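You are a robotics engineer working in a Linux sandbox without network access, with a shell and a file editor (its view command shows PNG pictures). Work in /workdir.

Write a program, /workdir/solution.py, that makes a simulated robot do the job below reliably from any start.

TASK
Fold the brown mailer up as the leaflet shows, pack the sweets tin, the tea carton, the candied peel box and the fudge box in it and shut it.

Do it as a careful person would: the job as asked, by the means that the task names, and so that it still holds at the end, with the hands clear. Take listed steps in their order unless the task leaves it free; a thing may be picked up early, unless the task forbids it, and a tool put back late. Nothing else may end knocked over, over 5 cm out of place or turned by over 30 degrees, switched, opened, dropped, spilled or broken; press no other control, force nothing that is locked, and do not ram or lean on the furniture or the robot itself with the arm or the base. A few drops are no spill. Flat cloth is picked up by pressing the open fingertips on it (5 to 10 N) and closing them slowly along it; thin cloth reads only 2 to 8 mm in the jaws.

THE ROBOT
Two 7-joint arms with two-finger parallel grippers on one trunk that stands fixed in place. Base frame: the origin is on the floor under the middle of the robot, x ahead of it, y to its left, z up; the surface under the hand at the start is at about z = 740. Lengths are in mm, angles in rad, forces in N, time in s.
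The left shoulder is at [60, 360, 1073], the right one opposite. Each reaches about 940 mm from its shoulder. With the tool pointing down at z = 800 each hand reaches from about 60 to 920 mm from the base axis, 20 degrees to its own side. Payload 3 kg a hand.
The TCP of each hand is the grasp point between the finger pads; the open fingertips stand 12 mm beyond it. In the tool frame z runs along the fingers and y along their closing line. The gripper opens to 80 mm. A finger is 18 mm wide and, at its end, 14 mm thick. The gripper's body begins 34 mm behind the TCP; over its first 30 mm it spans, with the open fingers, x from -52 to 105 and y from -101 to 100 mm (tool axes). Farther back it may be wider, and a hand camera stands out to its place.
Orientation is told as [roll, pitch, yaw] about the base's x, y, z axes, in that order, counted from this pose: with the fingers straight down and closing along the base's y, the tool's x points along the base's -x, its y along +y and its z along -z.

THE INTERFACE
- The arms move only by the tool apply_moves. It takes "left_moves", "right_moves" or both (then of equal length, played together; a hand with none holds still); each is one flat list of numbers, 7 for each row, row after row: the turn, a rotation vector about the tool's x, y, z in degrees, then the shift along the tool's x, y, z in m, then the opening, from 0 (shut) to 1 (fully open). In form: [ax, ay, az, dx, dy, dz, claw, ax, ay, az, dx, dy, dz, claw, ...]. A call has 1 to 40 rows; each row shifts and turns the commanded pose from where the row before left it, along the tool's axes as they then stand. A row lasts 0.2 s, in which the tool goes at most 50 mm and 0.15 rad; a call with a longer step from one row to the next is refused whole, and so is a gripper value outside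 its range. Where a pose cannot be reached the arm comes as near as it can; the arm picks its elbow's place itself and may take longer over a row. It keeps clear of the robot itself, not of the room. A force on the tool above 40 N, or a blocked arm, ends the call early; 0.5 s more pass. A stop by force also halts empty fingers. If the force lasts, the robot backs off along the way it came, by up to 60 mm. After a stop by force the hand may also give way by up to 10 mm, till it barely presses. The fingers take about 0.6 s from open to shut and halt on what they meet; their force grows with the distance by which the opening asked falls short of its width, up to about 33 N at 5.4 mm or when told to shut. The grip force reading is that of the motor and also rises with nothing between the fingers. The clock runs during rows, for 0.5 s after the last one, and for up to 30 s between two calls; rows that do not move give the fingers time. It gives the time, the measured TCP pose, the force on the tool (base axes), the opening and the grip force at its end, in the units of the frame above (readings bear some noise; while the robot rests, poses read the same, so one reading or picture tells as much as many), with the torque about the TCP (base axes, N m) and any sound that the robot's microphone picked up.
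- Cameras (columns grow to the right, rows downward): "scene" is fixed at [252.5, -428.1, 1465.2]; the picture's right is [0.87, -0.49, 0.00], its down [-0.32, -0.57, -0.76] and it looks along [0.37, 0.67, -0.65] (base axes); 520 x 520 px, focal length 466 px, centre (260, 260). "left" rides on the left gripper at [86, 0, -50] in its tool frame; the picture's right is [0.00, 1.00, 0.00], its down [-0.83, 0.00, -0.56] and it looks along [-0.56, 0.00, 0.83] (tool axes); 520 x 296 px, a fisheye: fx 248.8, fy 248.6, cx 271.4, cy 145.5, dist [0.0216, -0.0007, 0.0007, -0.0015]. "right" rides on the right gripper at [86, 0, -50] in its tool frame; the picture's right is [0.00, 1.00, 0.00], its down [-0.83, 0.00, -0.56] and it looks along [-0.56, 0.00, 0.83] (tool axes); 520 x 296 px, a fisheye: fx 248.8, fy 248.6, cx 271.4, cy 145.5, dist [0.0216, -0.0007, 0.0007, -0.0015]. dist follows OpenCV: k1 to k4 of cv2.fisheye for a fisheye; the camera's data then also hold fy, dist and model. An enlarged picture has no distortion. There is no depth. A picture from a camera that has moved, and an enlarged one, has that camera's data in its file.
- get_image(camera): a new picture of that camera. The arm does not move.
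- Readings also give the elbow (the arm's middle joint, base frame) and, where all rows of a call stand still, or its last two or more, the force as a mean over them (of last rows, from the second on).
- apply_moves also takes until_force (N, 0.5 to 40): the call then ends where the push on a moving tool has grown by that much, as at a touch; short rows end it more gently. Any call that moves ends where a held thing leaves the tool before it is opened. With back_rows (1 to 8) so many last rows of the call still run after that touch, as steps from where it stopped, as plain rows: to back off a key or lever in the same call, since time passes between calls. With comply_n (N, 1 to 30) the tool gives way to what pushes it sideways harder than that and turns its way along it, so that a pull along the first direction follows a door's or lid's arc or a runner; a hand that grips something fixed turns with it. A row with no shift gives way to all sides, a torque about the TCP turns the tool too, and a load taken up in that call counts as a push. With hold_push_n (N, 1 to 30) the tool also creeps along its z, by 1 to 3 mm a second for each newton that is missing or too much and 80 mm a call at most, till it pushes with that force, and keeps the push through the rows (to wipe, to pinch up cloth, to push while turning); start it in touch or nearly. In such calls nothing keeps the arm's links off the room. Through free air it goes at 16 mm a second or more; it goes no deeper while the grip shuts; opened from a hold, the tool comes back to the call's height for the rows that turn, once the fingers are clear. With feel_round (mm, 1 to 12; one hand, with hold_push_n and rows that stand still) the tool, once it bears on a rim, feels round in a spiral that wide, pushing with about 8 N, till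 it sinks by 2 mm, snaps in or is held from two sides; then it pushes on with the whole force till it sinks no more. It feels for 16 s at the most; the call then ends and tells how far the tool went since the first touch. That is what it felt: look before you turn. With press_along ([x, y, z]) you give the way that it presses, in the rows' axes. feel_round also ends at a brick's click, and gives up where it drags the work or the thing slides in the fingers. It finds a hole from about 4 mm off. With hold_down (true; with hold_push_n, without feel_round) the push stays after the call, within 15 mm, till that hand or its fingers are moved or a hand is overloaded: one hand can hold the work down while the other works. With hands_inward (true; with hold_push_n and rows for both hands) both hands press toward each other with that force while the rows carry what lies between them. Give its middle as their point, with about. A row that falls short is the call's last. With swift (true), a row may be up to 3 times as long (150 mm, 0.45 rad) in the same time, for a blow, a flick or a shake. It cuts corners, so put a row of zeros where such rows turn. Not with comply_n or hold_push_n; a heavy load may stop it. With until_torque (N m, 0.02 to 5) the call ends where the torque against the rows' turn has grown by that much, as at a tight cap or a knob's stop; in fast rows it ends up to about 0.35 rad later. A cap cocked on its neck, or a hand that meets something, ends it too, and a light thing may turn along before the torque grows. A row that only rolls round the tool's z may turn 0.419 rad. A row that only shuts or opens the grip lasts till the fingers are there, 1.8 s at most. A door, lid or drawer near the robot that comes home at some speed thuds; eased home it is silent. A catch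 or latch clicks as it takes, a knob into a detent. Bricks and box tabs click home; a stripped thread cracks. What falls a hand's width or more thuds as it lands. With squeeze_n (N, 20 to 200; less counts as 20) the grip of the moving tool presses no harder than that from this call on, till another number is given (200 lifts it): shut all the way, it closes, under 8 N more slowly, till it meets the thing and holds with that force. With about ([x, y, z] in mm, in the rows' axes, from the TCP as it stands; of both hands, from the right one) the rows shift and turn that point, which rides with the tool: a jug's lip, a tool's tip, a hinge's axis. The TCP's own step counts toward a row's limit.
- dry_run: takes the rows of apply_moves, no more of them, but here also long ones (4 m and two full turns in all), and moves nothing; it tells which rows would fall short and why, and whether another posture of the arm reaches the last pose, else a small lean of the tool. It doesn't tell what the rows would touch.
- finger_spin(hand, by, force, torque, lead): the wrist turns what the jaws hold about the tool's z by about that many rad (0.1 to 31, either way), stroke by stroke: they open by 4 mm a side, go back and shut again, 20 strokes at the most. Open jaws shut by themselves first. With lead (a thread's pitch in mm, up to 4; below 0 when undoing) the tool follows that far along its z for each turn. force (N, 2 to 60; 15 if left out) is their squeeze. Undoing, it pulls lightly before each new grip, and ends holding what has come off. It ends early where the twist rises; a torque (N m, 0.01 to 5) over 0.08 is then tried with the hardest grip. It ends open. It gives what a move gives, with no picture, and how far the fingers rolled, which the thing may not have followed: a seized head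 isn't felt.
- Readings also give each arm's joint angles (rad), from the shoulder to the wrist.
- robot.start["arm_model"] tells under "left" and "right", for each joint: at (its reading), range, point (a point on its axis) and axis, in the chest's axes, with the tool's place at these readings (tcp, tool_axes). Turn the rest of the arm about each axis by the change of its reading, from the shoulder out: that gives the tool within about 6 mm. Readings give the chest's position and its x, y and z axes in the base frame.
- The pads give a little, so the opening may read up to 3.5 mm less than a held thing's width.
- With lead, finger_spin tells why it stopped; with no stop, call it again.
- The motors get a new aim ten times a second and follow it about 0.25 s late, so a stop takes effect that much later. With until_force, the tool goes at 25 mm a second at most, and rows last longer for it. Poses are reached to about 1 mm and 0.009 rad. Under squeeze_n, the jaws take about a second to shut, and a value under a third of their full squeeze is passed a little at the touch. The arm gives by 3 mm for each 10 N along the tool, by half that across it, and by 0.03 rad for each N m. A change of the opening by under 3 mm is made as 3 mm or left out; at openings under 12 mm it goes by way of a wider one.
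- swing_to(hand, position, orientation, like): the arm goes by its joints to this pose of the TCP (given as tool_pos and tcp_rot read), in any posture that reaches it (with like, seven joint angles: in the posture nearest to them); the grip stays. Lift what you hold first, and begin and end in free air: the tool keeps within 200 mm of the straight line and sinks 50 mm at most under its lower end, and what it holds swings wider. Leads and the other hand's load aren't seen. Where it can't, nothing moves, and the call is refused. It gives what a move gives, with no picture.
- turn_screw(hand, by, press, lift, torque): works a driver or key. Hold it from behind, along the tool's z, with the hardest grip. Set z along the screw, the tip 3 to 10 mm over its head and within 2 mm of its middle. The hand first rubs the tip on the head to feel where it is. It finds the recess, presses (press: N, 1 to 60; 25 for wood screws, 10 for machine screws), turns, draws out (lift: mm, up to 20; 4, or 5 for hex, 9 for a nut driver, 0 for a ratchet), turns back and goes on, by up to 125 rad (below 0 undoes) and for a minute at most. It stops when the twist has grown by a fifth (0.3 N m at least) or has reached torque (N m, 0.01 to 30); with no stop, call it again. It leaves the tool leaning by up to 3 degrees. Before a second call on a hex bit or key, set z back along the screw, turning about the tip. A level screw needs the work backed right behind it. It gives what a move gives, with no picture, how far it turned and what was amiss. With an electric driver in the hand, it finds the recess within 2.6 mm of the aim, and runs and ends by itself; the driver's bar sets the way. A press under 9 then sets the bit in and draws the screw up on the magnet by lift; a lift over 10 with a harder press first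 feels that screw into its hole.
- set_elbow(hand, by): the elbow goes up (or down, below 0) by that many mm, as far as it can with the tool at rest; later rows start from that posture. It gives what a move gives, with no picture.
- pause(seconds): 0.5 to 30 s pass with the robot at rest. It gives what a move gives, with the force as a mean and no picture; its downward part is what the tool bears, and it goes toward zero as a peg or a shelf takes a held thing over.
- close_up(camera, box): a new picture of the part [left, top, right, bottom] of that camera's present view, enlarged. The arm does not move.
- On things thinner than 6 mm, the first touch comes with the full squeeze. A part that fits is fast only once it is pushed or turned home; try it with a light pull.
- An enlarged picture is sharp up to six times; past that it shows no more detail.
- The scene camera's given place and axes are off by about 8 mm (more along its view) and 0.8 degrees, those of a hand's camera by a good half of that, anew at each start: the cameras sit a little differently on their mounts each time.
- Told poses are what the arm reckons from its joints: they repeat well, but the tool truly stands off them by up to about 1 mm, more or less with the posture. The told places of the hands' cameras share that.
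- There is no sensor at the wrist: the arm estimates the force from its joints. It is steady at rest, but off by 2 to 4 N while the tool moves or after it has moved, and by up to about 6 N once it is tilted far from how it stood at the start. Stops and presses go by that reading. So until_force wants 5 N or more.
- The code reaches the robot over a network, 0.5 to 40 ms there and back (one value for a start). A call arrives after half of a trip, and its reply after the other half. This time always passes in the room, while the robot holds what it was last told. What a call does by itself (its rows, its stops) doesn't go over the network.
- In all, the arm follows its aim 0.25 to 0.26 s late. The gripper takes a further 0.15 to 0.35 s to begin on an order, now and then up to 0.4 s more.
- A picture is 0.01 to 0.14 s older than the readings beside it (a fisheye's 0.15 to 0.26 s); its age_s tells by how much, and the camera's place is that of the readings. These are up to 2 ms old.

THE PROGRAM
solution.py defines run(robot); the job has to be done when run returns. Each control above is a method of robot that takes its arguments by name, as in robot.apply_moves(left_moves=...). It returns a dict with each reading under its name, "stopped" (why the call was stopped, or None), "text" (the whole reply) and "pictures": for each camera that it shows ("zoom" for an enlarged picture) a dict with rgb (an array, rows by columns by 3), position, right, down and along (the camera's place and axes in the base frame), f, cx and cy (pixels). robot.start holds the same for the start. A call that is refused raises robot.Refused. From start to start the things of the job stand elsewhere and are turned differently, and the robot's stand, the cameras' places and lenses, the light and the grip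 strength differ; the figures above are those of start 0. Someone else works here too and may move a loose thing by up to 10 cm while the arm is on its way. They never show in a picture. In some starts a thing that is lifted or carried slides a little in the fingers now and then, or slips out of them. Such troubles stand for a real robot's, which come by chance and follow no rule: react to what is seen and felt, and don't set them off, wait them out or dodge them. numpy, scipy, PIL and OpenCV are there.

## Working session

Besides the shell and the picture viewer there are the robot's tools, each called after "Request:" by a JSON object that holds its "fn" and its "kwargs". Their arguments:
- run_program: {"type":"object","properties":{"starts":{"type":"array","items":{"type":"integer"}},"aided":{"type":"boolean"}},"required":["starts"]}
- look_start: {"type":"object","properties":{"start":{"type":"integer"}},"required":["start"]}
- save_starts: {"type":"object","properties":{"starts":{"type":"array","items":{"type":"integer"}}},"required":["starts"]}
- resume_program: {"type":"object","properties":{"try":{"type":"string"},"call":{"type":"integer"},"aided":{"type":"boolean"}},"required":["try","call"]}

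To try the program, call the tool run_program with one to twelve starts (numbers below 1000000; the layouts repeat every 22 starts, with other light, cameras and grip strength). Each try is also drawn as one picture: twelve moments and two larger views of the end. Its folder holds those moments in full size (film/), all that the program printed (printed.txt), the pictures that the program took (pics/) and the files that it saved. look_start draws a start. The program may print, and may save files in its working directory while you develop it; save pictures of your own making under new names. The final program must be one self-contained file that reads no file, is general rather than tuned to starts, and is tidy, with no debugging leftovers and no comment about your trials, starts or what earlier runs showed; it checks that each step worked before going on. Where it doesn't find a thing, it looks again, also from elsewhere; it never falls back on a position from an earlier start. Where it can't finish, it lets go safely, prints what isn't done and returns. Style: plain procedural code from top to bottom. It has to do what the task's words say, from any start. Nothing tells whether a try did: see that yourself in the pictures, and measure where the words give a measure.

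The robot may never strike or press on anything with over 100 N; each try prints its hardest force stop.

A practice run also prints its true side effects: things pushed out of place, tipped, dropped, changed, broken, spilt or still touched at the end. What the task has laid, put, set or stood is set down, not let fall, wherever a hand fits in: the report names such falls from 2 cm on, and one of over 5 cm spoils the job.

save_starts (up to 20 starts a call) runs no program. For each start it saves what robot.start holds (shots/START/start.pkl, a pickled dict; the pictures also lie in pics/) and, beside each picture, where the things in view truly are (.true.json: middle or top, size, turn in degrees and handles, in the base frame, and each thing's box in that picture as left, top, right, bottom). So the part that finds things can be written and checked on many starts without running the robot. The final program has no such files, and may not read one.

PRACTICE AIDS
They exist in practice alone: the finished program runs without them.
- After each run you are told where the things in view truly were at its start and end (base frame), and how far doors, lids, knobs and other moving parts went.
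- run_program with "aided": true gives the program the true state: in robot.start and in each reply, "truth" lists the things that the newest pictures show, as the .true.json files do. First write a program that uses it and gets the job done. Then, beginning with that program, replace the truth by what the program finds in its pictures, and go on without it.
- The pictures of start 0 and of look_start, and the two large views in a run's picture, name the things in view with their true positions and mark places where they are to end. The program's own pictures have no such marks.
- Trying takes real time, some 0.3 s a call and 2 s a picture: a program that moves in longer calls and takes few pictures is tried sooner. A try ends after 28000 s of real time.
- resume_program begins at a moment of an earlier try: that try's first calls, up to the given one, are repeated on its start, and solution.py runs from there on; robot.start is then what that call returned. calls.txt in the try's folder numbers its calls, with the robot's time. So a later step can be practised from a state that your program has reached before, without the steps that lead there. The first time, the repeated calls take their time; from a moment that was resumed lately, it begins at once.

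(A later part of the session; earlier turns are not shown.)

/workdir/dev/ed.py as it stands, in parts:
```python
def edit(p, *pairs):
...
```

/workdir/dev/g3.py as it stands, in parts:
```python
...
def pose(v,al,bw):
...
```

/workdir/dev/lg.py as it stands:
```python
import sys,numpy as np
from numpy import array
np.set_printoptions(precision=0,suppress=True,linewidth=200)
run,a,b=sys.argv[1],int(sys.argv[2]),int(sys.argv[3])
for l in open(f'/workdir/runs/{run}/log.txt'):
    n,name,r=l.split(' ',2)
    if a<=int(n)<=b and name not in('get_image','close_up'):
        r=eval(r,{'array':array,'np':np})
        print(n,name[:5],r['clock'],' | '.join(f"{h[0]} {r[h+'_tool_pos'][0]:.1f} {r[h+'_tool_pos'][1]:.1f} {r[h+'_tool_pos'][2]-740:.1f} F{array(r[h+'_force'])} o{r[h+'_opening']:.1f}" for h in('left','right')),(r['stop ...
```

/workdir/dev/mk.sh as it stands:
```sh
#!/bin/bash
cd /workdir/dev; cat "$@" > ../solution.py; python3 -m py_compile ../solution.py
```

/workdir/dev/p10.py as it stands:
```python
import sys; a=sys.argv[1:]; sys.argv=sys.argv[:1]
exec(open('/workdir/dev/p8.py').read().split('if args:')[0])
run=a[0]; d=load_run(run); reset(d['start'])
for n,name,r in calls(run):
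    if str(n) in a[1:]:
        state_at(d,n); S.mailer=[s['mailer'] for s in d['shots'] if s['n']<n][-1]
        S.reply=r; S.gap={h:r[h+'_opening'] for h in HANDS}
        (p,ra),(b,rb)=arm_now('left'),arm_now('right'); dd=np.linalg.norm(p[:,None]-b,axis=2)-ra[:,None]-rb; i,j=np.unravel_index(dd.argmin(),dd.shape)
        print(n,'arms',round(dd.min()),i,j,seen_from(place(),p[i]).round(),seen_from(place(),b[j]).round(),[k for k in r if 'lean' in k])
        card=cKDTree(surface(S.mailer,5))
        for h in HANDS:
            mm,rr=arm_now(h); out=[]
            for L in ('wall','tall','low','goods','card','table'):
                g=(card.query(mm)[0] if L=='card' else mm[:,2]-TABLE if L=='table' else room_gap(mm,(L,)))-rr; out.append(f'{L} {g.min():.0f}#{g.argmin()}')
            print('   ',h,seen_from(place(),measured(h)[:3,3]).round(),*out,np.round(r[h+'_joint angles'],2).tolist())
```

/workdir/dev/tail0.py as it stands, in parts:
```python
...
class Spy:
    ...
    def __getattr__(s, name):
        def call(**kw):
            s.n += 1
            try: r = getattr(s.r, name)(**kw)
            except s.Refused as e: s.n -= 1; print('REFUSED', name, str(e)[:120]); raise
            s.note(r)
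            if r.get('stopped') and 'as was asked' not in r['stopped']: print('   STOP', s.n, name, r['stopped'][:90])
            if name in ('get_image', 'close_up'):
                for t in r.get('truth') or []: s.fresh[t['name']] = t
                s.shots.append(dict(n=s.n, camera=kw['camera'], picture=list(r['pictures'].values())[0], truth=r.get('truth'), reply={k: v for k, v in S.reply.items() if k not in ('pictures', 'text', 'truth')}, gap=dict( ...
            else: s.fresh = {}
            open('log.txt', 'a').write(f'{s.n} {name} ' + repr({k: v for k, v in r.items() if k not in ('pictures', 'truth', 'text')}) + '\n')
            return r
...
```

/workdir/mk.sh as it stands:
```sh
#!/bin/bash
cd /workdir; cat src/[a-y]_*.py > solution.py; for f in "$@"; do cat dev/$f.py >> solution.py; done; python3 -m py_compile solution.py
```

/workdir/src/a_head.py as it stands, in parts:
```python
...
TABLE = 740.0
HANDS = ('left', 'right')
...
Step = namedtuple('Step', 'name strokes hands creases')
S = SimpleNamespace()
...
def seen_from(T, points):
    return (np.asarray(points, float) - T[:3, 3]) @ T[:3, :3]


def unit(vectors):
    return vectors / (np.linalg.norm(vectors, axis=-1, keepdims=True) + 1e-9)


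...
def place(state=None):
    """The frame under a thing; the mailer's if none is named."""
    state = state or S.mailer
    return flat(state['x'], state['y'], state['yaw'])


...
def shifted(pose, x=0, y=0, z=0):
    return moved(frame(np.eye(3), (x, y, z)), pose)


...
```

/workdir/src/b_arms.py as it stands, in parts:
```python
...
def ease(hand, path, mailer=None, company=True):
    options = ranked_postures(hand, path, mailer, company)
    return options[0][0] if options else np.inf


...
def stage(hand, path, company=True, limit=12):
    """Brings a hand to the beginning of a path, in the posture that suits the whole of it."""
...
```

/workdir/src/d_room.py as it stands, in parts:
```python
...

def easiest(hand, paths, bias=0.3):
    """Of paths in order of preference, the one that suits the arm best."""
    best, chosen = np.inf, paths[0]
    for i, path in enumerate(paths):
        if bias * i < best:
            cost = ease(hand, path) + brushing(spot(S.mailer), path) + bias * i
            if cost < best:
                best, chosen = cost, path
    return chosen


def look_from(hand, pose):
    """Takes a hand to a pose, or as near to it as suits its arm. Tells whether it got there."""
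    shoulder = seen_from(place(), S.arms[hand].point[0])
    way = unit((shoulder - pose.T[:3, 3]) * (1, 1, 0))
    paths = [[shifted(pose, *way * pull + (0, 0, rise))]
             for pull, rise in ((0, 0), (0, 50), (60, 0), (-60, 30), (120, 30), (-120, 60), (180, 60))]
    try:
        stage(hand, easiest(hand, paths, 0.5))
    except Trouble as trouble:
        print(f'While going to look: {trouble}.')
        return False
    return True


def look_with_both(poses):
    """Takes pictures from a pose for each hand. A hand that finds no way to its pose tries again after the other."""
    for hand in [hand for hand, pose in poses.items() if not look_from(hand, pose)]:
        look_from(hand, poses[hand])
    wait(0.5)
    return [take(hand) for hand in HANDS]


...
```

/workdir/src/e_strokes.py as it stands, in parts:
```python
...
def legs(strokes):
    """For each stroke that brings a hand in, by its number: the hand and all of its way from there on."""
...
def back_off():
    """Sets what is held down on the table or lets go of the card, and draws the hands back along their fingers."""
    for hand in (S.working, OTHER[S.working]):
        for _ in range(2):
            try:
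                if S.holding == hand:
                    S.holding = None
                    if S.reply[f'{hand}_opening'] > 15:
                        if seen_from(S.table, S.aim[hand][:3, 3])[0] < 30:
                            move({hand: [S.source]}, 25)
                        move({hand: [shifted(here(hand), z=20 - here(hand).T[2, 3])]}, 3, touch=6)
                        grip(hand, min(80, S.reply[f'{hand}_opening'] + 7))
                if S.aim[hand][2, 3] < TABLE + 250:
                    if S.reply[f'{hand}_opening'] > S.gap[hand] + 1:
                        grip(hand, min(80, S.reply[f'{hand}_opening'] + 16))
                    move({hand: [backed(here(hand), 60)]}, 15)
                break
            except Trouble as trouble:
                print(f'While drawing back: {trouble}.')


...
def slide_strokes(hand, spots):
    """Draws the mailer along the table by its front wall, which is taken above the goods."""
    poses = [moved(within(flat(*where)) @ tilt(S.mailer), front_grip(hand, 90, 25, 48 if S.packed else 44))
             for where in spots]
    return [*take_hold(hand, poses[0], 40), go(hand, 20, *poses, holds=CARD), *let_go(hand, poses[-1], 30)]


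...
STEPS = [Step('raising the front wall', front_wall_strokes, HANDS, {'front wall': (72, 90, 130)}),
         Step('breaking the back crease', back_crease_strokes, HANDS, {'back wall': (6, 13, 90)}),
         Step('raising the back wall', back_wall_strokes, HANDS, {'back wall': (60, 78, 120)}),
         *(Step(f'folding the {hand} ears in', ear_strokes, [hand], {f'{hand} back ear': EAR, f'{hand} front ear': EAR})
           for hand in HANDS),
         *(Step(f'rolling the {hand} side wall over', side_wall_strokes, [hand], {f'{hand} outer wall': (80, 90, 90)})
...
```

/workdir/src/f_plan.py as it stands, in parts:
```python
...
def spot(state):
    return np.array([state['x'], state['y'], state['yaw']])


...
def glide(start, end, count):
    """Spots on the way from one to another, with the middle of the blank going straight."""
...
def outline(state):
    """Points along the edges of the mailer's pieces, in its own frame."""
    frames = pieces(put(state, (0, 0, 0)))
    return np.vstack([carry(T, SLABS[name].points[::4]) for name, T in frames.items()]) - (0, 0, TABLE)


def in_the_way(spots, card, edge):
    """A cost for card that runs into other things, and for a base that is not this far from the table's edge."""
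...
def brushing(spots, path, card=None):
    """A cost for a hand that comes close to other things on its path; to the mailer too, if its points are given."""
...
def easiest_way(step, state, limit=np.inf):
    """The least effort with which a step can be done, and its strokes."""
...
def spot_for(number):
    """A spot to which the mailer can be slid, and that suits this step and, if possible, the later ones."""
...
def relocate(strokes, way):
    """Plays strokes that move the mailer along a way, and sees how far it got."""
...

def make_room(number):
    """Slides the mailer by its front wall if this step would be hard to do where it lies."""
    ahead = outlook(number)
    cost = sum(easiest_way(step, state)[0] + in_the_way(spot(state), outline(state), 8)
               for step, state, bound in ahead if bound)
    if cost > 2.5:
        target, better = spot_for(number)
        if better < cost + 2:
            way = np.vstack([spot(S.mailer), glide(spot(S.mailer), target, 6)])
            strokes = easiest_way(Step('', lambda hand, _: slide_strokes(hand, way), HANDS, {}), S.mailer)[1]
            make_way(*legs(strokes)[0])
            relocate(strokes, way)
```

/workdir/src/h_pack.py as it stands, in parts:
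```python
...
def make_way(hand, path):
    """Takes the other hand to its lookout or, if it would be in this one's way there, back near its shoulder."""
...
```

```bash
cd /workdir && ./mk.sh tail0; python3 dev/p10.py 092_start0 411 412 413 414 415 416 417 418 419; python3 dev/lg.py 092_start0 411 422; python3 dev/p8.py 092_start0 412 414 >/dev/null
```

```text
411 arms 239 25 25 [-212. -107.  316.] [ 55. -59. 252.] []
    left [-221. -107.  240.] wall 52#30 tall 218#22 low 230#0 goods 215#23 card 163#11 table 229#9 [0.11, 0.05, -0.23, 2.25, 0.47, 1.1, -2.28]
    right [ 72. -59. 178.] wall 230#0 tall 230#0 low 173#23 goods 230#0 card 19#9 table 166#11 [0.27, 0.31, 0.5, 2.26, 0.04, 0.3, -0.51]
412 arms 276 11 25 [-248.  -62.  292.] [ 55. -61. 251.] []
    left [-247. -109.  294.] wall 28#30 tall 222#21 low 230#0 goods 230#0 card 213#11 table 282#11 [0.08, 0.01, -0.25, 2.15, 0.42, 1.24, -2.26]
    right [ 72. -59. 178.] wall 230#0 tall 230#0 low 172#23 goods 230#0 card 19#9 table 165#9 [0.27, 0.31, 0.5, 2.26, 0.04, 0.3, -0.51]
413 arms 357 9 26 [-243. -156.  532.] [ 84. -96. 315.] []
    left [-247. -109.  534.] wall 28#30 tall 230#0 low 230#0 goods 230#0 card 406#11 table 476#0 [0.06, -0.06, -0.26, 1.62, 0.38, 1.79, -2.04]
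    right [ 72. -59. 178.] wall 230#0 tall 230#0 low 172#23 goods 230#0 card 19#9 table 165#9 [0.27, 0.31, 0.5, 2.26, 0.04, 0.3, -0.51]
414 arms 194 2 5 [ 168. -456.  555.] [ 290. -194.  458.] ['the left wrist leant on something, up to 12 N']
    left [-202. -283.  242.] wall -4#30 tall 230#0 low 230#0 goods 230#0 card 264#11 table 229#9 [-1.27, -0.84, 0.89, 2.8, 1.05, 1.43, -2.46]
    right [ 73. -59. 178.] wall 230#0 tall 230#0 low 172#23 goods 230#0 card 19#9 table 165#9 [0.27, 0.31, 0.5, 2.26, 0.04, 0.3, -0.51]
415 arms 222 2 5 [ 169. -456.  555.] [ 342. -173.  544.] ['the left wrist leant on something, up to 11 N']
    left [-202. -283.  242.] wall -4#30 tall 230#0 low 230#0 goods 230#0 card 263#11 table 229#9 [-1.27, -0.84, 0.89, 2.8, 1.05, 1.43, -2.46]
    right [180. -46. 241.] wall 230#0 tall 230#0 low 183#23 goods 230#0 card 110#9 table 229#11 [0.19, -0.04, 0.4, 2.42, 0.7, 0.7, -1.69]
416 arms 222 2 5 [ 169. -456.  555.] [ 343. -174.  544.] ['the left wrist leant on something, up to 6 N']
    left [-202. -283.  242.] wall -4#30 tall 230#0 low 230#0 goods 230#0 card 263#11 table 229#9 [-1.27, -0.84, 0.89, 2.8, 1.05, 1.43, -2.46]
    right [180. -46. 241.] wall 230#0 tall 230#0 low 183#23 goods 230#0 card 103#9 table 229#11 [0.19, -0.04, 0.4, 2.42, 0.7, 0.7, -1.69]
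417 arms 385 2 5 [ 112. -605.  617.] [ 343. -174.  544.] ['the left wrist leant on something, up to 10 N']
    left [-201. -284.  481.] wall 0#30 tall 230#0 low 230#0 goods 230#0 card 414#11 table 455#0 [-0.61, -0.74, 0.13, 2.37, 0.52, 1.66, -1.9]
    right [180. -46. 241.] wall 230#0 tall 230#0 low 183#23 goods 230#0 card 103#9 table 229#11 [0.19, -0.04, 0.4, 2.42, 0.7, 0.7, -1.69]
418 arms 381 6 7 [-110. -372.  635.] [ 237. -104.  462.] ['the left wrist leant on something, up to 35 N']
    left [-201. -283.  396.] wall 0#30 tall 230#0 low 230#0 goods 230#0 card 352#11 table 384#11 [-0.6, -0.74, 0.17, 2.58, 0.55, 1.47, -1.98]
    right [180. -46. 241.] wall 230#0 tall 230#0 low 183#23 goods 230#0 card 103#9 table 229#11 [0.19, -0.04, 0.4, 2.42, 0.7, 0.7, -1.69]
419 arms 381 6 7 [-110. -371.  635.] [ 237. -104.  462.] ['the left wrist leant on something, up to 9 N']
    left [-201. -283.  396.] wall 0#30 tall 230#0 low 230#0 goods 230#0 card 352#11 table 384#11 [-0.6, -0.74, 0.17, 2.58, 0.55, 1.47, -1.98]
    right [180. -46. 241.] wall 230#0 tall 230#0 low 183#23 goods 230#0 card 103#9 table 229#11 [0.19, -0.04, 0.4, 2.42, 0.7, 0.7, -1.69]
411 apply 697.1 l 547.5 352.8 240.5 F[-3. -0.  1.] o79.8 | r 485.1 61.9 177.7 F[ 4.  0. -2.] o40.0  
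412 apply 698.4 l 556.1 377.7 294.3 F[-2.  0.  2.] o79.8 | r 485.1 62.1 177.7 F[ 4.  0. -1.] o40.0  
413 apply 700.2 l 555.9 377.4 534.1 F[-2. -0.  1.] o79.8 | r 485.1 62.2 177.7 F[ 3.  0. -1.] o40.0  
414 swing 703.3 l 376.8 399.5 241.7 F[-2. -1.  2.] o79.8 | r 485.0 61.9 177.8 F[ 4. -1. -3.] o40.0 stopped (left hand): the arm w 
415 swing 705.8 l 376.7 399.4 241.7 F[-2. -1.  2.] o79.8 | r 458.7 -42.8 241.2 F[ 4.  0. -3.] o40.0  
416 apply 707.1 l 376.7 399.5 241.7 F[-2. -1.  2.] o79.8 | r 458.7 -43.1 241.1 F[ 4.  0. -3.] o80.0  
417 swing 709.4 l 376.1 398.9 481.1 F[-2.  0.  2.] o79.8 | r 458.5 -43.2 241.1 F[ 4. -1. -1.] o80.0  
418 apply 710.7 l 377.0 398.4 395.7 F[-1.  0.  3.] o79.8 | r 458.7 -43.2 241.0 F[ 3. -1. -1.] o80.0 stopped in row 5 (left hand):  
419 pause 711.7 l 377.1 398.5 395.5 F[-2.  0.  3.] o79.8 | r 458.6 -43.1 241.1 F[ 3. -0. -1.] o80.0  
```

View /workdir/pics/a.png

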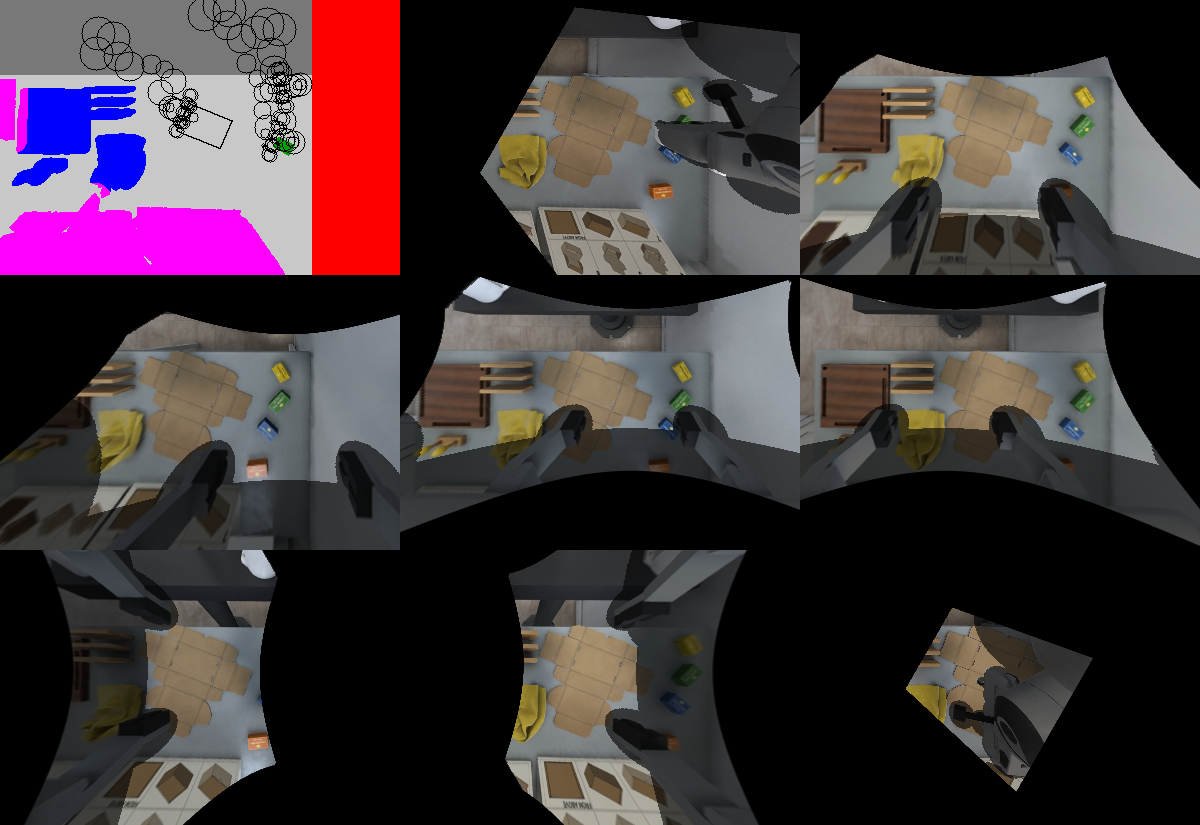

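```bash
cd /workdir && python3 - <<'E'
import sys; sys.path.insert(0,'dev'); from ed import edit
edit('src/d_room.py',
(("def easiest(hand, paths","def look_with_both"),
'''def look_from(hand, pose):
    """Takes a hand to a pose, or as near to it as suits its arm. Tells whether it got there."""
    way = unit((seen_from(place(), S.arms[hand].point[0]) - pose.T[:3, 3]) * (1, 1, 0))
    best, chosen = 7, None
    for i, (pull, rise) in enumerate(((0, 0), (0, 50), (60, 0), (-60, 30), (120, 30), (-120, 60), (180, 60))):
        path = [shifted(pose, *way * pull + (0, 0, rise))]
        cost = i / 2 + ease(hand, path) + brushing(spot(S.mailer), path) if i / 2 < best else np.inf
        if cost < best:
            best, chosen = cost, path
    try:
        if chosen:
            stage(hand, chosen)
    except Trouble:
        return False
    return bool(chosen)


'''))
edit('src/e_strokes.py',("< TABLE + 250:","< TABLE + 228:"))
edit('src/f_plan.py',
(("def make_room(number):",None),
'''def make_room(number):
    """Slides the mailer by its front wall if this step would be hard to do where it lies."""
    for _ in range(3):
        cost = easiest_way(STEPS[number], S.mailer)[0] + in_the_way(spot(S.mailer), outline(S.mailer), 8)
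        target, better = spot_for(number) if cost > 2.5 else (None, np.inf)
        if not better < cost + 2:
            return
        way = np.vstack([spot(S.mailer), glide(spot(S.mailer), target, 6)])
        strokes = easiest_way(Step('', lambda hand, _: slide_strokes(hand, way), HANDS, {}), S.mailer)[1]
        make_way(*legs(strokes)[0])
        relocate(strokes, way)
        if np.linalg.norm((spot(S.mailer) - target) / (20, 20, 8)) < 1:
            return


'''))
E
cat >> dev/tail0.py <<'E'
_look_from = look_from
def look_from(hand, pose):
    r = _look_from(hand, pose)
    if not r: print(f'(nolook {hand[0]} {S.robot.n})', end=' ')
    return r
E
python3 - <<'E'
p='/workdir/dev/tail0.py'; s=open(p).read()
s=s.replace("            if name in ('get_image', 'close_up'):\n                for t in","            for k in r:\n                if 'leant' in k and name not in ('get_image', 'close_up'): print('   LEANT', s.n, k)\n            if name in ('get_image', 'close_up'):\n                for t in")
open(p,'w').write(s)
E
./mk.sh tail0; (python3 dev/fake.py 0 13 & python3 dev/fake.py 16 9; wait) 2>&1 | cut -c1-600
```

```text
START 0 0:[407, 96, -90]arms=10; 1:arms=18;START 16[590, -348, -165][590, -348, -165] 0:[523, -268, -134]arms=21; 2:; 1:[523, -308, -62]; 3:[507, 96, -106]; 4:arms=24; 5:; 2:[523, -268, -118]; 6:; 3:; 7: put fud l put tea l put swe l put can lwall=13; 4:[583, -228, -110]; 8:wall=20; 9:; 5:; 10:; 6:; 11:arms=26 wall=24 tall=28; calls 318 clock 590 cpu 30
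START 13[442, 171, -153] 0:[382, 163, -131][312, 188, -90]arms=19; 1:arms=8; 2:; 3:[512, 148, -98]; 4:arms=25; 5:; 6:tall=25; 7: put can l draw fud r [743, -369] put fud r draw swe r [721, -437] put swe r draw tea r [749, 0] put tea lwall=0 tall=-11; 8:[583, -288, -86]wall=24; 7: put can l put fud l put swe l draw tea l [554, 459] put tea lwall=29; 9:[503, -328, -78]tall=9; 8:[472, 108, -82]wall=20; 10:[483, -288, -134]; 9:; 10:; 11:tall=16; calls 377 clock 687 cpu 40
 11:[523, -328, -62]; calls 466 clock 853 cpu 75
Traceback (most recent call last):
  File "/workdir/dev/fake.py", line 47, in <module>
    run_=os.path.basename(sorted(glob.glob(f'/workdir/runs/07[2-9]_start{i}')+glob.glob(f'/workdir/runs/09[0-9]_start{i}')+glob.glob(f'/workdir/runs/085_start{i}'))[0]); d=load_run(run_)
                          ~~~~~~~~~~~~~~~~~~~~~~~~~~~~~~~~~~~~~~~~~~~~~~~~~~~~~~~~~~~~~~~~~~~~~~~~~~~~~~~~~~~~~~~~~~~~~~~~~~~~~~~~~~~~~~~~~~~~~~~~~~~~~~~~~~~~~~~~~~^^^
IndexError: list index out of range
```

Request:
{"fn": "run_program", "kwargs": {"starts": [22,24,27,31], "aided": true}}

```text
start 22: the program ran to its end; ended at 736 s after 428 calls; force stops 0; side effects: none; picture: runs/100_start22/film.png
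truly, at the start (base frame, mm): brown mailer middle [474.0, 84.0, 741.0], turned -110.0 degrees; sweets tin middle [401.0, 426.0, 750.0], turned -148.0 degrees; brown mailer inside top [478.0, 83.0, 743.0], turned -110.0 degrees; tea carton middle [516.0, 421.0, 750.0], turned -43.0 degrees; candied peel box middle [775.0, 339.0, 749.0], turned -84.0 degrees; fudge box middle [624.0, 376.0, 750.0], turned 46.0 degrees; brown mailer back wall middle [559.0, 53.0, 741.0], turned to -0.0 degrees (shut 90.0, open 0.0); brown mailer right outer wall middle [431.0, -33.0, 741.0], turned to -0.0 degrees (shut 90.0, open 0.0); brown mailer right back ear middle [517.0, -56.0, 741.0], turned to 0.0 degrees (shut 90.0, open 0.0); brown mailer right wall top middle [419.0, -65.0, 741.0], turned to 0.0 degrees (shut 90.0, open 0.0); brown mailer front wall middle [390.0, 116.0, 741.0], turned to 0.0 degrees (shut 90.0, open 0.0); brown mailer right front ear middle [350.0, 7.0, 741.0], turned to -0.0 degrees (shut 90.0, open 0.0); brown mailer right inner wall middle [407.0, -98.0, 741.0], turned to 0.0 degrees (shut 90.0, open 0.0); brown mailer lid middle [643.0, 22.0, 741.0], turned to -0.0 degrees (shut 90.0, open 0.0); brown mailer right lid wing middle [606.0, -77.0, 741.0], turned to 0.0 degrees (shut 90.0, open 0.0); brown mailer left outer wall middle [518.0, 202.0, 741.0], turned to -0.0 degrees (shut 90.0, open 0.0)
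truly, at the end (base frame, mm): brown mailer middle [491.0, 112.0, 741.0], turned -112.0 degrees; brown mailer right wall top middle [458.0, 28.0, 805.0], turned to 80.3 degrees (shut 90.0, open 0.0); brown mailer left wall top middle [524.0, 196.0, 805.0], turned to 79.6 degrees (shut 90.0, open 0.0); brown mailer right outer wall middle [457.0, 25.0, 773.0], turned to 89.6 degrees (shut 90.0, open 0.0); brown mailer left outer wall middle [525.0, 199.0, 773.0], turned to 89.6 degrees (shut 90.0, open 0.0); brown mailer right lid wing middle [462.0, 38.0, 780.0], turned to 95.6 degrees (shut 90.0, open 0.0); brown mailer right inner wall middle [459.0, 32.0, 775.0], turned to 99.0 degrees (shut 90.0, open 0.0); brown mailer left lid wing middle [520.0, 186.0, 780.0], turned to 96.7 degrees (shut 90.0, open 0.0); brown mailer left inner wall middle [523.0, 193.0, 775.0], turned to 99.6 degrees (shut 90.0, open 0.0); holder side middle [375.0, -235.0, 766.0], turned -90.0 degrees; holder side middle [421.0, -235.0, 766.0], turned -90.0 degrees; holder side middle [467.0, -235.0, 766.0], turned -90.0 degrees; brown mailer lid middle [491.0, 112.0, 803.0], turned to 90.4 degrees (shut 90.0, open 0.0); brown mailer front wall middle [436.0, 134.0, 773.0], turned to 89.2 degrees (shut 90.0, open 0.0); brown mailer back wall middle [545.0, 91.0, 773.0], turned to 91.2 degrees (shut 90.0, open 0.0); napkin middle [672.0, -208.0, 757.0], its own corners [[685.0, -226.0, 740.0], [713.0, -303.0, 768.0], [567.0, -308.0, 741.0], [589.0, -131.0, 741.0]], 32% lying open
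truly, parts that move: brown mailer back wall turns from 90 (shut) to 0 (open) degrees: -0 at the start, -0 to 138.2 on the way, 91.2 at the end; brown mailer right outer wall turns from 90 (shut) to 0 (open) degrees: -0 at the start, -0.2 to 90.4 on the way, 89.6 at the end; brown mailer right back ear turns from 90 (shut) to 0 (open) degrees: 0 at the start, -5.3 to 130.5 on the way, 89.5 at the end; brown mailer right wall top turns from 90 (shut) to 0 (open) degrees: 0 at the start, -0.4 to 98.3 on the way, 80.3 at the end; brown mailer front wall turns from 90 (shut) to 0 (open) degrees: 0 at the start, 0 to 149.4 on the way, 89.2 at the end; brown mailer right front ear turns from 90 (shut) to 0 (open) degrees: -0 at the start, -37.8 to 140.2 on the way, 89.5 at the end; brown mailer right inner wall turns from 90 (shut) to 0 (open) degrees: 0 at the start, -0.1 to 107.7 on the way, 99 at the end; brown mailer lid turns from 90 (shut) to 0 (open) degrees: -0 at the start, -1.4 to 90.4 on the way, 90.4 at the end
[13] survey (475.2,84.1,-110.4)   | off -0.5,1.1,-0.4 {'swe': (404, 426, 32), 'tea': (518, 421, 136), 'can': (777, 338, 97), 'fud': (626, 376, 47)}
--0@13 [34] q0.68 [412.  91. -90.]   | off 1.3,-0.3,-0.0
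[60] q0.66 86    | off 1.0,0.5,-0.6
--1@60 [82] q0.68 16    | off 1.3,-2.5,-0.5 tilt 18
--2@82 [105] q0.69 78    | off 2.4,0.3,0.3
--3@105 [122] q0.47 [ 493.  110. -113.]   | off 1.3,0.9,0.4
[149] q0.48 71 81    | off 2.1,0.8,0.1
--4@149 [175] q0.58 77 81    | off 1.7,0.9,0.5
--5@175 [211] q0.67 90  c2  | off 1.8,0.3,-0.4
--6@211 [242] q0.67 90  c2  | off 3.3,1.3,-0.2
--7@242 [322] q0.64 [ 490.  109. -112.] c2  | off 3.0,0.9,-0.3
--8@322 [347] q0.65 97    | off 3.0,0.7,-0.0
--9@347    STOP 360 apply_moves stopped in row 6 (right hand): the held thing left the tool; the commanded pose is now the
[373] q0.65 95    | off 3.4,0.7,-0.4
--10@373 [391] q0.63 51    | off 2.9,1.1,0.0
--11@391 [414] q0.62 83 92    | off 2.5,0.7,0.4
[428] q0.61 84 98    | off 2.4,0.6,0.3
The mailer is folded, packed and shut.
real 1595 cpu 104 clock 736.3

start 24: the program ran to its end; ended at 721 s after 434 calls; force stops 0; side effects: none; picture: runs/100_start24/film.png
truly, at the start (base frame, mm): brown mailer middle [563.0, 153.0, 741.0], turned -95.0 degrees; sweets tin middle [544.0, 437.0, 750.0], turned -1.0 degrees; brown mailer inside top [567.0, 153.0, 743.0], turned -95.0 degrees; tea carton middle [644.0, 496.0, 750.0], turned 43.0 degrees; candied peel box middle [753.0, 469.0, 749.0], turned 83.0 degrees; fudge box middle [745.0, 365.0, 750.0], turned 179.0 degrees; brown mailer right wall top middle [549.0, -6.0, 741.0], turned to 0.0 degrees (shut 90.0, open 0.0); brown mailer right outer wall middle [552.0, 29.0, 741.0], turned to -0.0 degrees (shut 90.0, open 0.0); brown mailer right inner wall middle [546.0, -40.0, 741.0], turned to 0.0 degrees (shut 90.0, open 0.0); brown mailer right back ear middle [642.0, 30.0, 741.0], turned to 0.0 degrees (shut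 90.0, open 0.0); brown mailer right front ear middle [464.0, 46.0, 741.0], turned to -0.0 degrees (shut 90.0, open 0.0); holder side middle [567.0, -185.0, 766.0], turned -90.0 degrees; holder side middle [521.0, -185.0, 766.0], turned -90.0 degrees; holder side middle [475.0, -185.0, 766.0], turned -90.0 degrees; brown mailer back wall middle [654.0, 145.0, 741.0], turned to -0.0 degrees (shut 90.0, open 0.0); brown mailer front wall middle [474.0, 161.0, 741.0], turned to 0.0 degrees (shut 90.0, open 0.0)
truly, at the end (base frame, mm): brown mailer middle [492.0, 22.0, 741.0], turned -91.0 degrees; holder side middle [475.0, -185.0, 766.0], turned -90.0 degrees; brown mailer left wall top middle [493.0, 112.0, 805.0], turned to 79.6 degrees (shut 90.0, open 0.0); brown mailer right wall top middle [490.0, -69.0, 805.0], turned to 80.0 degrees (shut 90.0, open 0.0); holder side middle [521.0, -185.0, 766.0], turned -90.0 degrees; holder side middle [567.0, -185.0, 766.0], turned -90.0 degrees; brown mailer left outer wall middle [493.0, 115.0, 773.0], turned to 89.6 degrees (shut 90.0, open 0.0); brown mailer right outer wall middle [490.0, -72.0, 773.0], turned to 89.6 degrees (shut 90.0, open 0.0); brown mailer right lid wing middle [491.0, -59.0, 780.0], turned to 94.5 degrees (shut 90.0, open 0.0); brown mailer left inner wall middle [493.0, 108.0, 775.0], turned to 99.6 degrees (shut 90.0, open 0.0); brown mailer right inner wall middle [490.0, -65.0, 775.0], turned to 99.2 degrees (shut 90.0, open 0.0); brown mailer lid middle [492.0, 22.0, 803.0], turned to 90.2 degrees (shut 90.0, open 0.0); brown mailer tuck flap middle [435.0, 22.0, 774.0], turned to 89.5 degrees (shut 90.0, open 0.0); brown mailer front wall middle [432.0, 22.0, 773.0], turned to 89.2 degrees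 (shut 90.0, open 0.0); brown mailer back wall middle [550.0, 21.0, 773.0], turned to 91.2 degrees (shut 90.0, open 0.0); napkin holder middle [603.0, -420.0, 747.0], turned -90.0 degrees
truly, parts that move: brown mailer right wall top turns from 90 (shut) to 0 (open) degrees: 0 at the start, -0.3 to 98.3 on the way, 80 at the end; brown mailer right outer wall turns from 90 (shut) to 0 (open) degrees: -0 at the start, -0.5 to 90.4 on the way, 89.6 at the end; brown mailer right inner wall turns from 90 (shut) to 0 (open) degrees: 0 at the start, -0.2 to 111 on the way, 99.2 at the end; brown mailer right back ear turns from 90 (shut) to 0 (open) degrees: 0 at the start, -5.4 to 130.2 on the way, 89.5 at the end; brown mailer right front ear turns from 90 (shut) to 0 (open) degrees: -0 at the start, -29.9 to 142.6 on the way, 89.5 at the end; brown mailer back wall turns from 90 (shut) to 0 (open) degrees: -0 at the start, -0 to 138.2 on the way, 91.2 at the end; brown mailer front wall turns from 90 (shut) to 0 (open) degrees: 0 at the start, 0 to 147.6 on the way, 89.2 at the end; brown mailer left front ear turns from 90 (shut) to 0 (open) degrees: -0 at the start, -29.9 to 144.4 on the way, 89.5 at the end
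[13] survey (561.4,152.8,-95.2)   | off 0.3,-1.6,-0.2 {'swe': (543, 435, 0), 'tea': (643, 494, 42), 'can': (752, 466, 82), 'fud': (743, 363, 178)}
--0@13 [34] q0.78 [504. 145. -89.]   | off 0.4,-2.6,-0.3
[59] q0.77 85    | off 0.5,-2.0,0.0
--1@59 [81] q0.76 18    | off 0.9,-4.6,0.0 tilt 18
--2@81 [104] q0.81 78    | off 0.5,-1.3,0.0
--3@104 [131] q0.82 71 79    | off 1.4,-2.0,-0.4
[150] q0.79 77 77    | off 0.7,-2.1,0.3
--4@150 [176] q0.62 75 83    | off 0.4,-1.4,-0.3
--5@176 [212] q0.65 90  c2  | off -1.1,-1.5,-0.3
--6@212 [243] q0.71 90  c2  | off 0.4,-1.0,-0.5
--7@243 [323] q0.65 [ 531.  161. -106.] c2  | off 0.5,-1.0,-0.1
--8@323 [341] q0.56 [490.  21. -90.]   | off 0.5,-1.6,-0.4
   STOP 354 apply_moves stopped in row 5 (left hand): the held thing left the tool; the commanded pose is now the 
[367] q0.58 98    | off 0.5,-1.9,-0.4
--9@367 [392] q0.62 100    | off 0.3,-1.8,0.1
--10@392 [412] q0.63 52    | off 0.4,-1.8,-0.5
--11@412 [434] q0.65 92 90    | off 0.7,-2.2,0.2
The mailer is folded, packed and shut.
real 1576 cpu 77 clock 721.3

start 27: the program ran to its end; ended at 792 s after 465 calls; force stops 0; side effects: none; picture: runs/100_start27/film.png
truly, at the start (base frame, mm): brown mailer middle [518.0, 119.0, 741.0], turned -86.0 degrees; sweets tin middle [437.0, 539.0, 750.0], turned -26.0 degrees; brown mailer inside top [522.0, 119.0, 743.0], turned -86.0 degrees; tea carton middle [450.0, 412.0, 750.0], turned 154.0 degrees; candied peel box middle [604.0, 364.0, 749.0], turned 148.0 degrees; fudge box middle [546.0, 528.0, 750.0], turned 145.0 degrees; brown mailer right outer wall middle [527.0, -6.0, 741.0], turned to -0.0 degrees (shut 90.0, open 0.0); brown mailer right wall top middle [529.0, -41.0, 741.0], turned to 0.0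 degrees (shut 90.0, open 0.0); brown mailer right front ear middle [437.0, -3.0, 741.0], turned to -0.0 degrees (shut 90.0, open 0.0); brown mailer right inner wall middle [531.0, -75.0, 741.0], turned to 0.0 degrees (shut 90.0, open 0.0); brown mailer right back ear middle [615.0, 9.0, 741.0], turned to 0.0 degrees (shut 90.0, open 0.0); brown mailer front wall middle [428.0, 113.0, 741.0], turned to 0.0 degrees (shut 90.0, open 0.0); brown mailer back wall middle [609.0, 125.0, 741.0], turned to -0.0 degrees (shut 90.0, open 0.0); holder side middle [517.0, -185.0, 766.0], turned -90.0 degrees; holder side middle [471.0, -185.0, 766.0], turned -90.0 degrees; holder side middle [425.0, -185.0, 766.0], turned -90.0 degrees
truly, at the end (base frame, mm): brown mailer middle [475.0, 129.0, 741.0], turned -103.0 degrees; brown mailer right wall top middle [455.0, 41.0, 805.0], turned to 79.4 degrees (shut 90.0, open 0.0); brown mailer left wall top middle [495.0, 217.0, 805.0], turned to 79.5 degrees (shut 90.0, open 0.0); holder side middle [425.0, -185.0, 766.0], turned -90.0 degrees; brown mailer right front ear middle [423.0, 48.0, 772.0], turned to 89.5 degrees (shut 90.0, open 0.0); brown mailer left outer wall middle [496.0, 220.0, 773.0], turned to 89.7 degrees (shut 90.0, open 0.0); brown mailer right outer wall middle [455.0, 38.0, 773.0], turned to 89.7 degrees (shut 90.0, open 0.0); brown mailer left front ear middle [463.0, 224.0, 772.0], turned to 89.5 degrees (shut 90.0, open 0.0); brown mailer right inner wall middle [456.0, 45.0, 775.0], turned to 99.8 degrees (shut 90.0, open 0.0); brown mailer left inner wall middle [494.0, 213.0, 775.0], turned to 99.7 degrees (shut 90.0, open 0.0); brown mailer left lid wing middle [493.0, 207.0, 779.0], turned to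 95.4 degrees (shut 90.0, open 0.0); brown mailer right lid wing middle [458.0, 52.0, 779.0], turned to 96.9 degrees (shut 90.0, open 0.0); holder side middle [471.0, -185.0, 766.0], turned -90.0 degrees; holder side middle [517.0, -185.0, 766.0], turned -90.0 degrees; brown mailer lid middle [475.0, 129.0, 803.0], turned to 90.7 degrees (shut 90.0, open 0.0); brown mailer tuck flap middle [420.0, 142.0, 773.0], turned to 88.9 degrees (shut 90.0, open 0.0)
truly, parts that move: brown mailer right outer wall turns from 90 (shut) to 0 (open) degrees: -0 at the start, -1 to 90.4 on the way, 89.7 at the end; brown mailer right wall top turns from 90 (shut) to 0 (open) degrees: 0 at the start, -0.4 to 98.3 on the way, 79.4 at the end; brown mailer right front ear turns from 90 (shut) to 0 (open) degrees: -0 at the start, -33.4 to 144.8 on the way, 89.5 at the end; brown mailer right inner wall turns from 90 (shut) to 0 (open) degrees: 0 at the start, -0.1 to 107.2 on the way, 99.8 at the end; brown mailer right back ear turns from 90 (shut) to 0 (open) degrees: 0 at the start, -5.6 to 132.3 on the way, 89.5 at the end; brown mailer front wall turns from 90 (shut) to 0 (open) degrees: 0 at the start, 0 to 148.3 on the way, 89.2 at the end; brown mailer back wall turns from 90 (shut) to 0 (open) degrees: -0 at the start, -0 to 138.4 on the way, 91.2 at the end; brown mailer left inner wall turns from 90 (shut) to 0 (open) degrees: 0 at the start, 0 to 111.7 on the way, 99.7 at the end
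[11] survey (515.9,119.7,-86.1)   | off -0.8,-2.0,-0.1 {'swe': (434, 539, 154), 'tea': (447, 411, 153), 'can': (601, 364, 148), 'fud': (542, 528, 144)}
--0@11 [33] q0.82 [454. 133. -90.]   | off -0.6,-1.9,0.4
[59] q0.77 86    | off -0.3,-1.6,-0.1
--1@59 [81] q0.77 19    | off -1.0,-5.0,-0.2 tilt 18
--2@81 [104] q0.76 79    | off -2.0,-2.2,-0.1
--3@104 [121] q0.77 [ 493.  134. -104.]   | off -0.8,-1.6,0.1
[147] q0.73 75 82    | off -1.1,-1.3,-0.1
--4@147 [174] q0.72 74 82    | off -0.6,-1.5,0.2
--5@174 [211] q0.69 90  c2  | off -1.6,-1.5,0.2
--6@211 While rolling the right side wall over: the right fingers stand 5.3 mm apart.
[243] q0.74 4    | off -1.2,-1.1,-0.0
[274] q0.73 90  c2  | off -0.5,-2.2,0.2
--7@274 [375] q0.70 [ 482.  129. -104.] c2  | off -0.5,-2.2,0.1
--8@375 [400] q0.70 95    | off -0.8,-1.3,0.6
--9@400 [425] q0.71 102    | off -0.7,-1.7,-0.1
--10@425 [443] q0.70 47    | off -0.6,-2.1,0.6
--11@443 [465] q0.71 86 98    | off -1.4,-2.0,0.2
The mailer is folded, packed and shut.
real 1645 cpu 82 clock 791.5

start 31: the program ran to its end; ended at 934 s after 538 calls; force stops 4, the hardest at 58 N; side effects: none; picture: runs/100_start31/film.png
truly, at the start (base frame, mm): brown mailer middle [408.0, 125.0, 741.0], turned -118.0 degrees; sweets tin middle [452.0, 483.0, 750.0], turned 135.0 degrees; brown mailer inside top [411.0, 123.0, 743.0], turned -118.0 degrees; tea carton middle [575.0, 464.0, 750.0], turned 3.0 degrees; candied peel box middle [614.0, 247.0, 749.0], turned -63.0 degrees; fudge box middle [474.0, 391.0, 750.0], turned 156.0 degrees; brown mailer back wall middle [488.0, 82.0, 741.0], turned to -0.0 degrees (shut 90.0, open 0.0); brown mailer lid middle [566.0, 40.0, 741.0], turned to -0.0 degrees (shut 90.0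, open 0.0); brown mailer left back ear middle [542.0, 185.0, 741.0], turned to 0.0 degrees (shut 90.0, open 0.0); brown mailer right back ear middle [431.0, -20.0, 741.0], turned to 0.0 degrees (shut 90.0, open 0.0); brown mailer left outer wall middle [468.0, 235.0, 741.0], turned to -0.0 degrees (shut 90.0, open 0.0); brown mailer left lid wing middle [616.0, 132.0, 741.0], turned to 0.0 degrees (shut 90.0, open 0.0); brown mailer right outer wall middle [348.0, 15.0, 741.0], turned to -0.0 degrees (shut 90.0, open 0.0); brown mailer right lid wing middle [516.0, -53.0, 741.0], turned to 0.0 degrees (shut 90.0, open 0.0); brown mailer front wall middle [329.0, 168.0, 741.0], turned to 0.0 degrees (shut 90.0, open 0.0); brown mailer left wall top middle [484.0, 266.0, 741.0], turned to 0.0 degrees (shut 90.0, open 0.0)
truly, at the end (base frame, mm): brown mailer middle [361.0, 100.0, 741.0], turned -90.0 degrees; sweets tin middle [341.0, 140.0, 772.0], turned 180.0 degrees; tea carton middle [344.0, 73.0, 773.0], turned 0.0 degrees; candied peel box middle [365.0, 139.0, 752.0], turned -3.0 degrees; fudge box middle [354.0, 68.0, 753.0], turned 178.0 degrees; brown mailer right lid wing middle [389.0, 12.0, 859.0], turned to 76.0 degrees (shut 90.0, open 0.0); brown mailer right wall top middle [361.0, 9.0, 804.0], turned to 93.8 degrees (shut 90.0, open 0.0); brown mailer left lid wing middle [388.0, 180.0, 859.0], turned to 94.9 degrees (shut 90.0, open 0.0); brown mailer tuck flap middle [376.0, 100.0, 917.0], turned to 84.4 degrees (shut 90.0, open 0.0); holder side middle [371.0, -235.0, 766.0], turned -90.0 degrees; holder side middle [325.0, -235.0, 766.0], turned -90.0 degrees; brown mailer right outer wall middle [361.0, 6.0, 773.0], turned to 89.6 degrees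 (shut 90.0, open 0.0); brown mailer right inner wall middle [361.0, 13.0, 773.0], turned to 85.5 degrees (shut 90.0, open 0.0); holder side middle [417.0, -235.0, 766.0], turned -90.0 degrees; brown mailer lid middle [411.0, 100.0, 861.0], turned to 6.8 degrees (shut 90.0, open 0.0); brown mailer left wall top middle [361.0, 190.0, 805.0], turned to 79.1 degrees (shut 90.0, open 0.0)
truly, parts that move: brown mailer back wall turns from 90 (shut) to 0 (open) degrees: -0 at the start, -0 to 138.5 on the way, 90.9 at the end; brown mailer lid turns from 90 (shut) to 0 (open) degrees: -0 at the start, -4.6 to 21.4 on the way, 6.8 at the end; brown mailer left back ear turns from 90 (shut) to 0 (open) degrees: 0 at the start, -5.9 to 132.1 on the way, 89.5 at the end; brown mailer right back ear turns from 90 (shut) to 0 (open) degrees: 0 at the start, -5.9 to 129.9 on the way, 89.5 at the end; brown mailer left outer wall turns from 90 (shut) to 0 (open) degrees: -0 at the start, -0.1 to 90.4 on the way, 89.7 at the end; brown mailer left lid wing turns from 90 (shut) to 0 (open) degrees: 0 at the start, -0.1 to 165.6 on the way, 94.9 at the end; brown mailer right outer wall turns from 90 (shut) to 0 (open) degrees: -0 at the start, -1 to 90.4 on the way, 89.6 at the end; brown mailer right lid wing turns from 90 (shut) to 0 (open) degrees: 0 at the start, 0 to 169.4 on the way, 76 at the end
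[13] survey (406.9,125.2,-118.6)   | off 0.3,-1.1,-0.6 {'swe': (452, 483, 137), 'tea': (575, 464, 2), 'can': (614, 245, 117), 'fud': (475, 390, 155)}
--0@13 [35] q0.77 [356. 105. -91.]   | off -0.5,-0.3,-0.6
[60] q0.78 86    | off -0.4,-1.1,-0.0
--1@60 [82] q0.76 17    | off -0.1,-3.1,-0.2 tilt 18
--2@82 [106] q0.74 78    | off 0.7,-0.2,-0.3
--3@106 [123] q0.59 [ 457.  124. -113.]   | off -0.3,-0.6,-0.3
[150] q0.62 74 76    | off -0.1,-0.6,-0.5
--4@150 [167] q0.75 [476.  84. -98.]   | off 0.6,-1.0,0.2
[193] q0.74 74 84    | off 0.7,-1.1,-0.3
--5@193 [229] q0.71 90  c2  | off -0.6,-0.5,-0.3
--6@229 [260] q0.70 90  c2  | off 0.6,0.8,-0.5
--7@260 [370] q0.68 [ 481.   88. -103.] c2  | off 0.3,0.8,0.1
--8@370 [395] q0.70 99    | off 1.0,-0.0,0.2
--9@395 [420] q0.67 100    | off 1.2,0.8,-0.3
--10@420 [438] q0.71 50    | off 0.9,0.3,0.1
--11@438    force right 29 at call 445
While moving the mailer: the right fingers stand 0.0 mm apart.
[455] q0.74 [503.  75. -90.]   | off 1.4,-0.0,-0.0 rw!74
   STOP 462 apply_moves stopped in row 14 (left hand): the force on the tool passed its limit at 42 N (the reading
While shutting the lid: stopped in row 14 (left hand): the force on the tool passed its limit at 42 N (the readings are from after the stop).
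[470] q0.66 8 72    | off 0.6,0.5,-0.4 rw!78 rwt!93
   STOP 482 apply_moves stopped in row 11 (left hand): the force on the tool passed its limit at 53 N (the reading
While shutting the lid: stopped in row 11 (left hand): the force on the tool passed its limit at 53 N (the readings are from after the stop).
[492] q0.67 1 80    | off -1.1,-0.1,0.8 rw!77
   STOP 506 apply_moves stopped in row 12 (right hand): the force on the tool passed its limit at 48 N (the readin
While shutting the lid: stopped in row 12 (right hand): the force on the tool passed its limit at 48 N (the readings are from after the stop).
(nolook l 508) (nolook l 510) [514] q0.73 1 83    | off -1.9,-1.2,0.7 rw!77 rwt!94
   STOP 528 apply_moves stopped in row 10 (left hand): the force on the tool passed its limit at 58 N (the reading
While shutting the lid: stopped in row 10 (left hand): the force on the tool passed its limit at 58 N (the readings are from after the stop).
[538] q0.60 8 82    | off 1.2,-0.4,0.1 rw!76 rwt!94 riw!86
Stopped, as shutting the lid did not work. Not done: shutting the lid.
real 1864 cpu 159 clock 934.4
```

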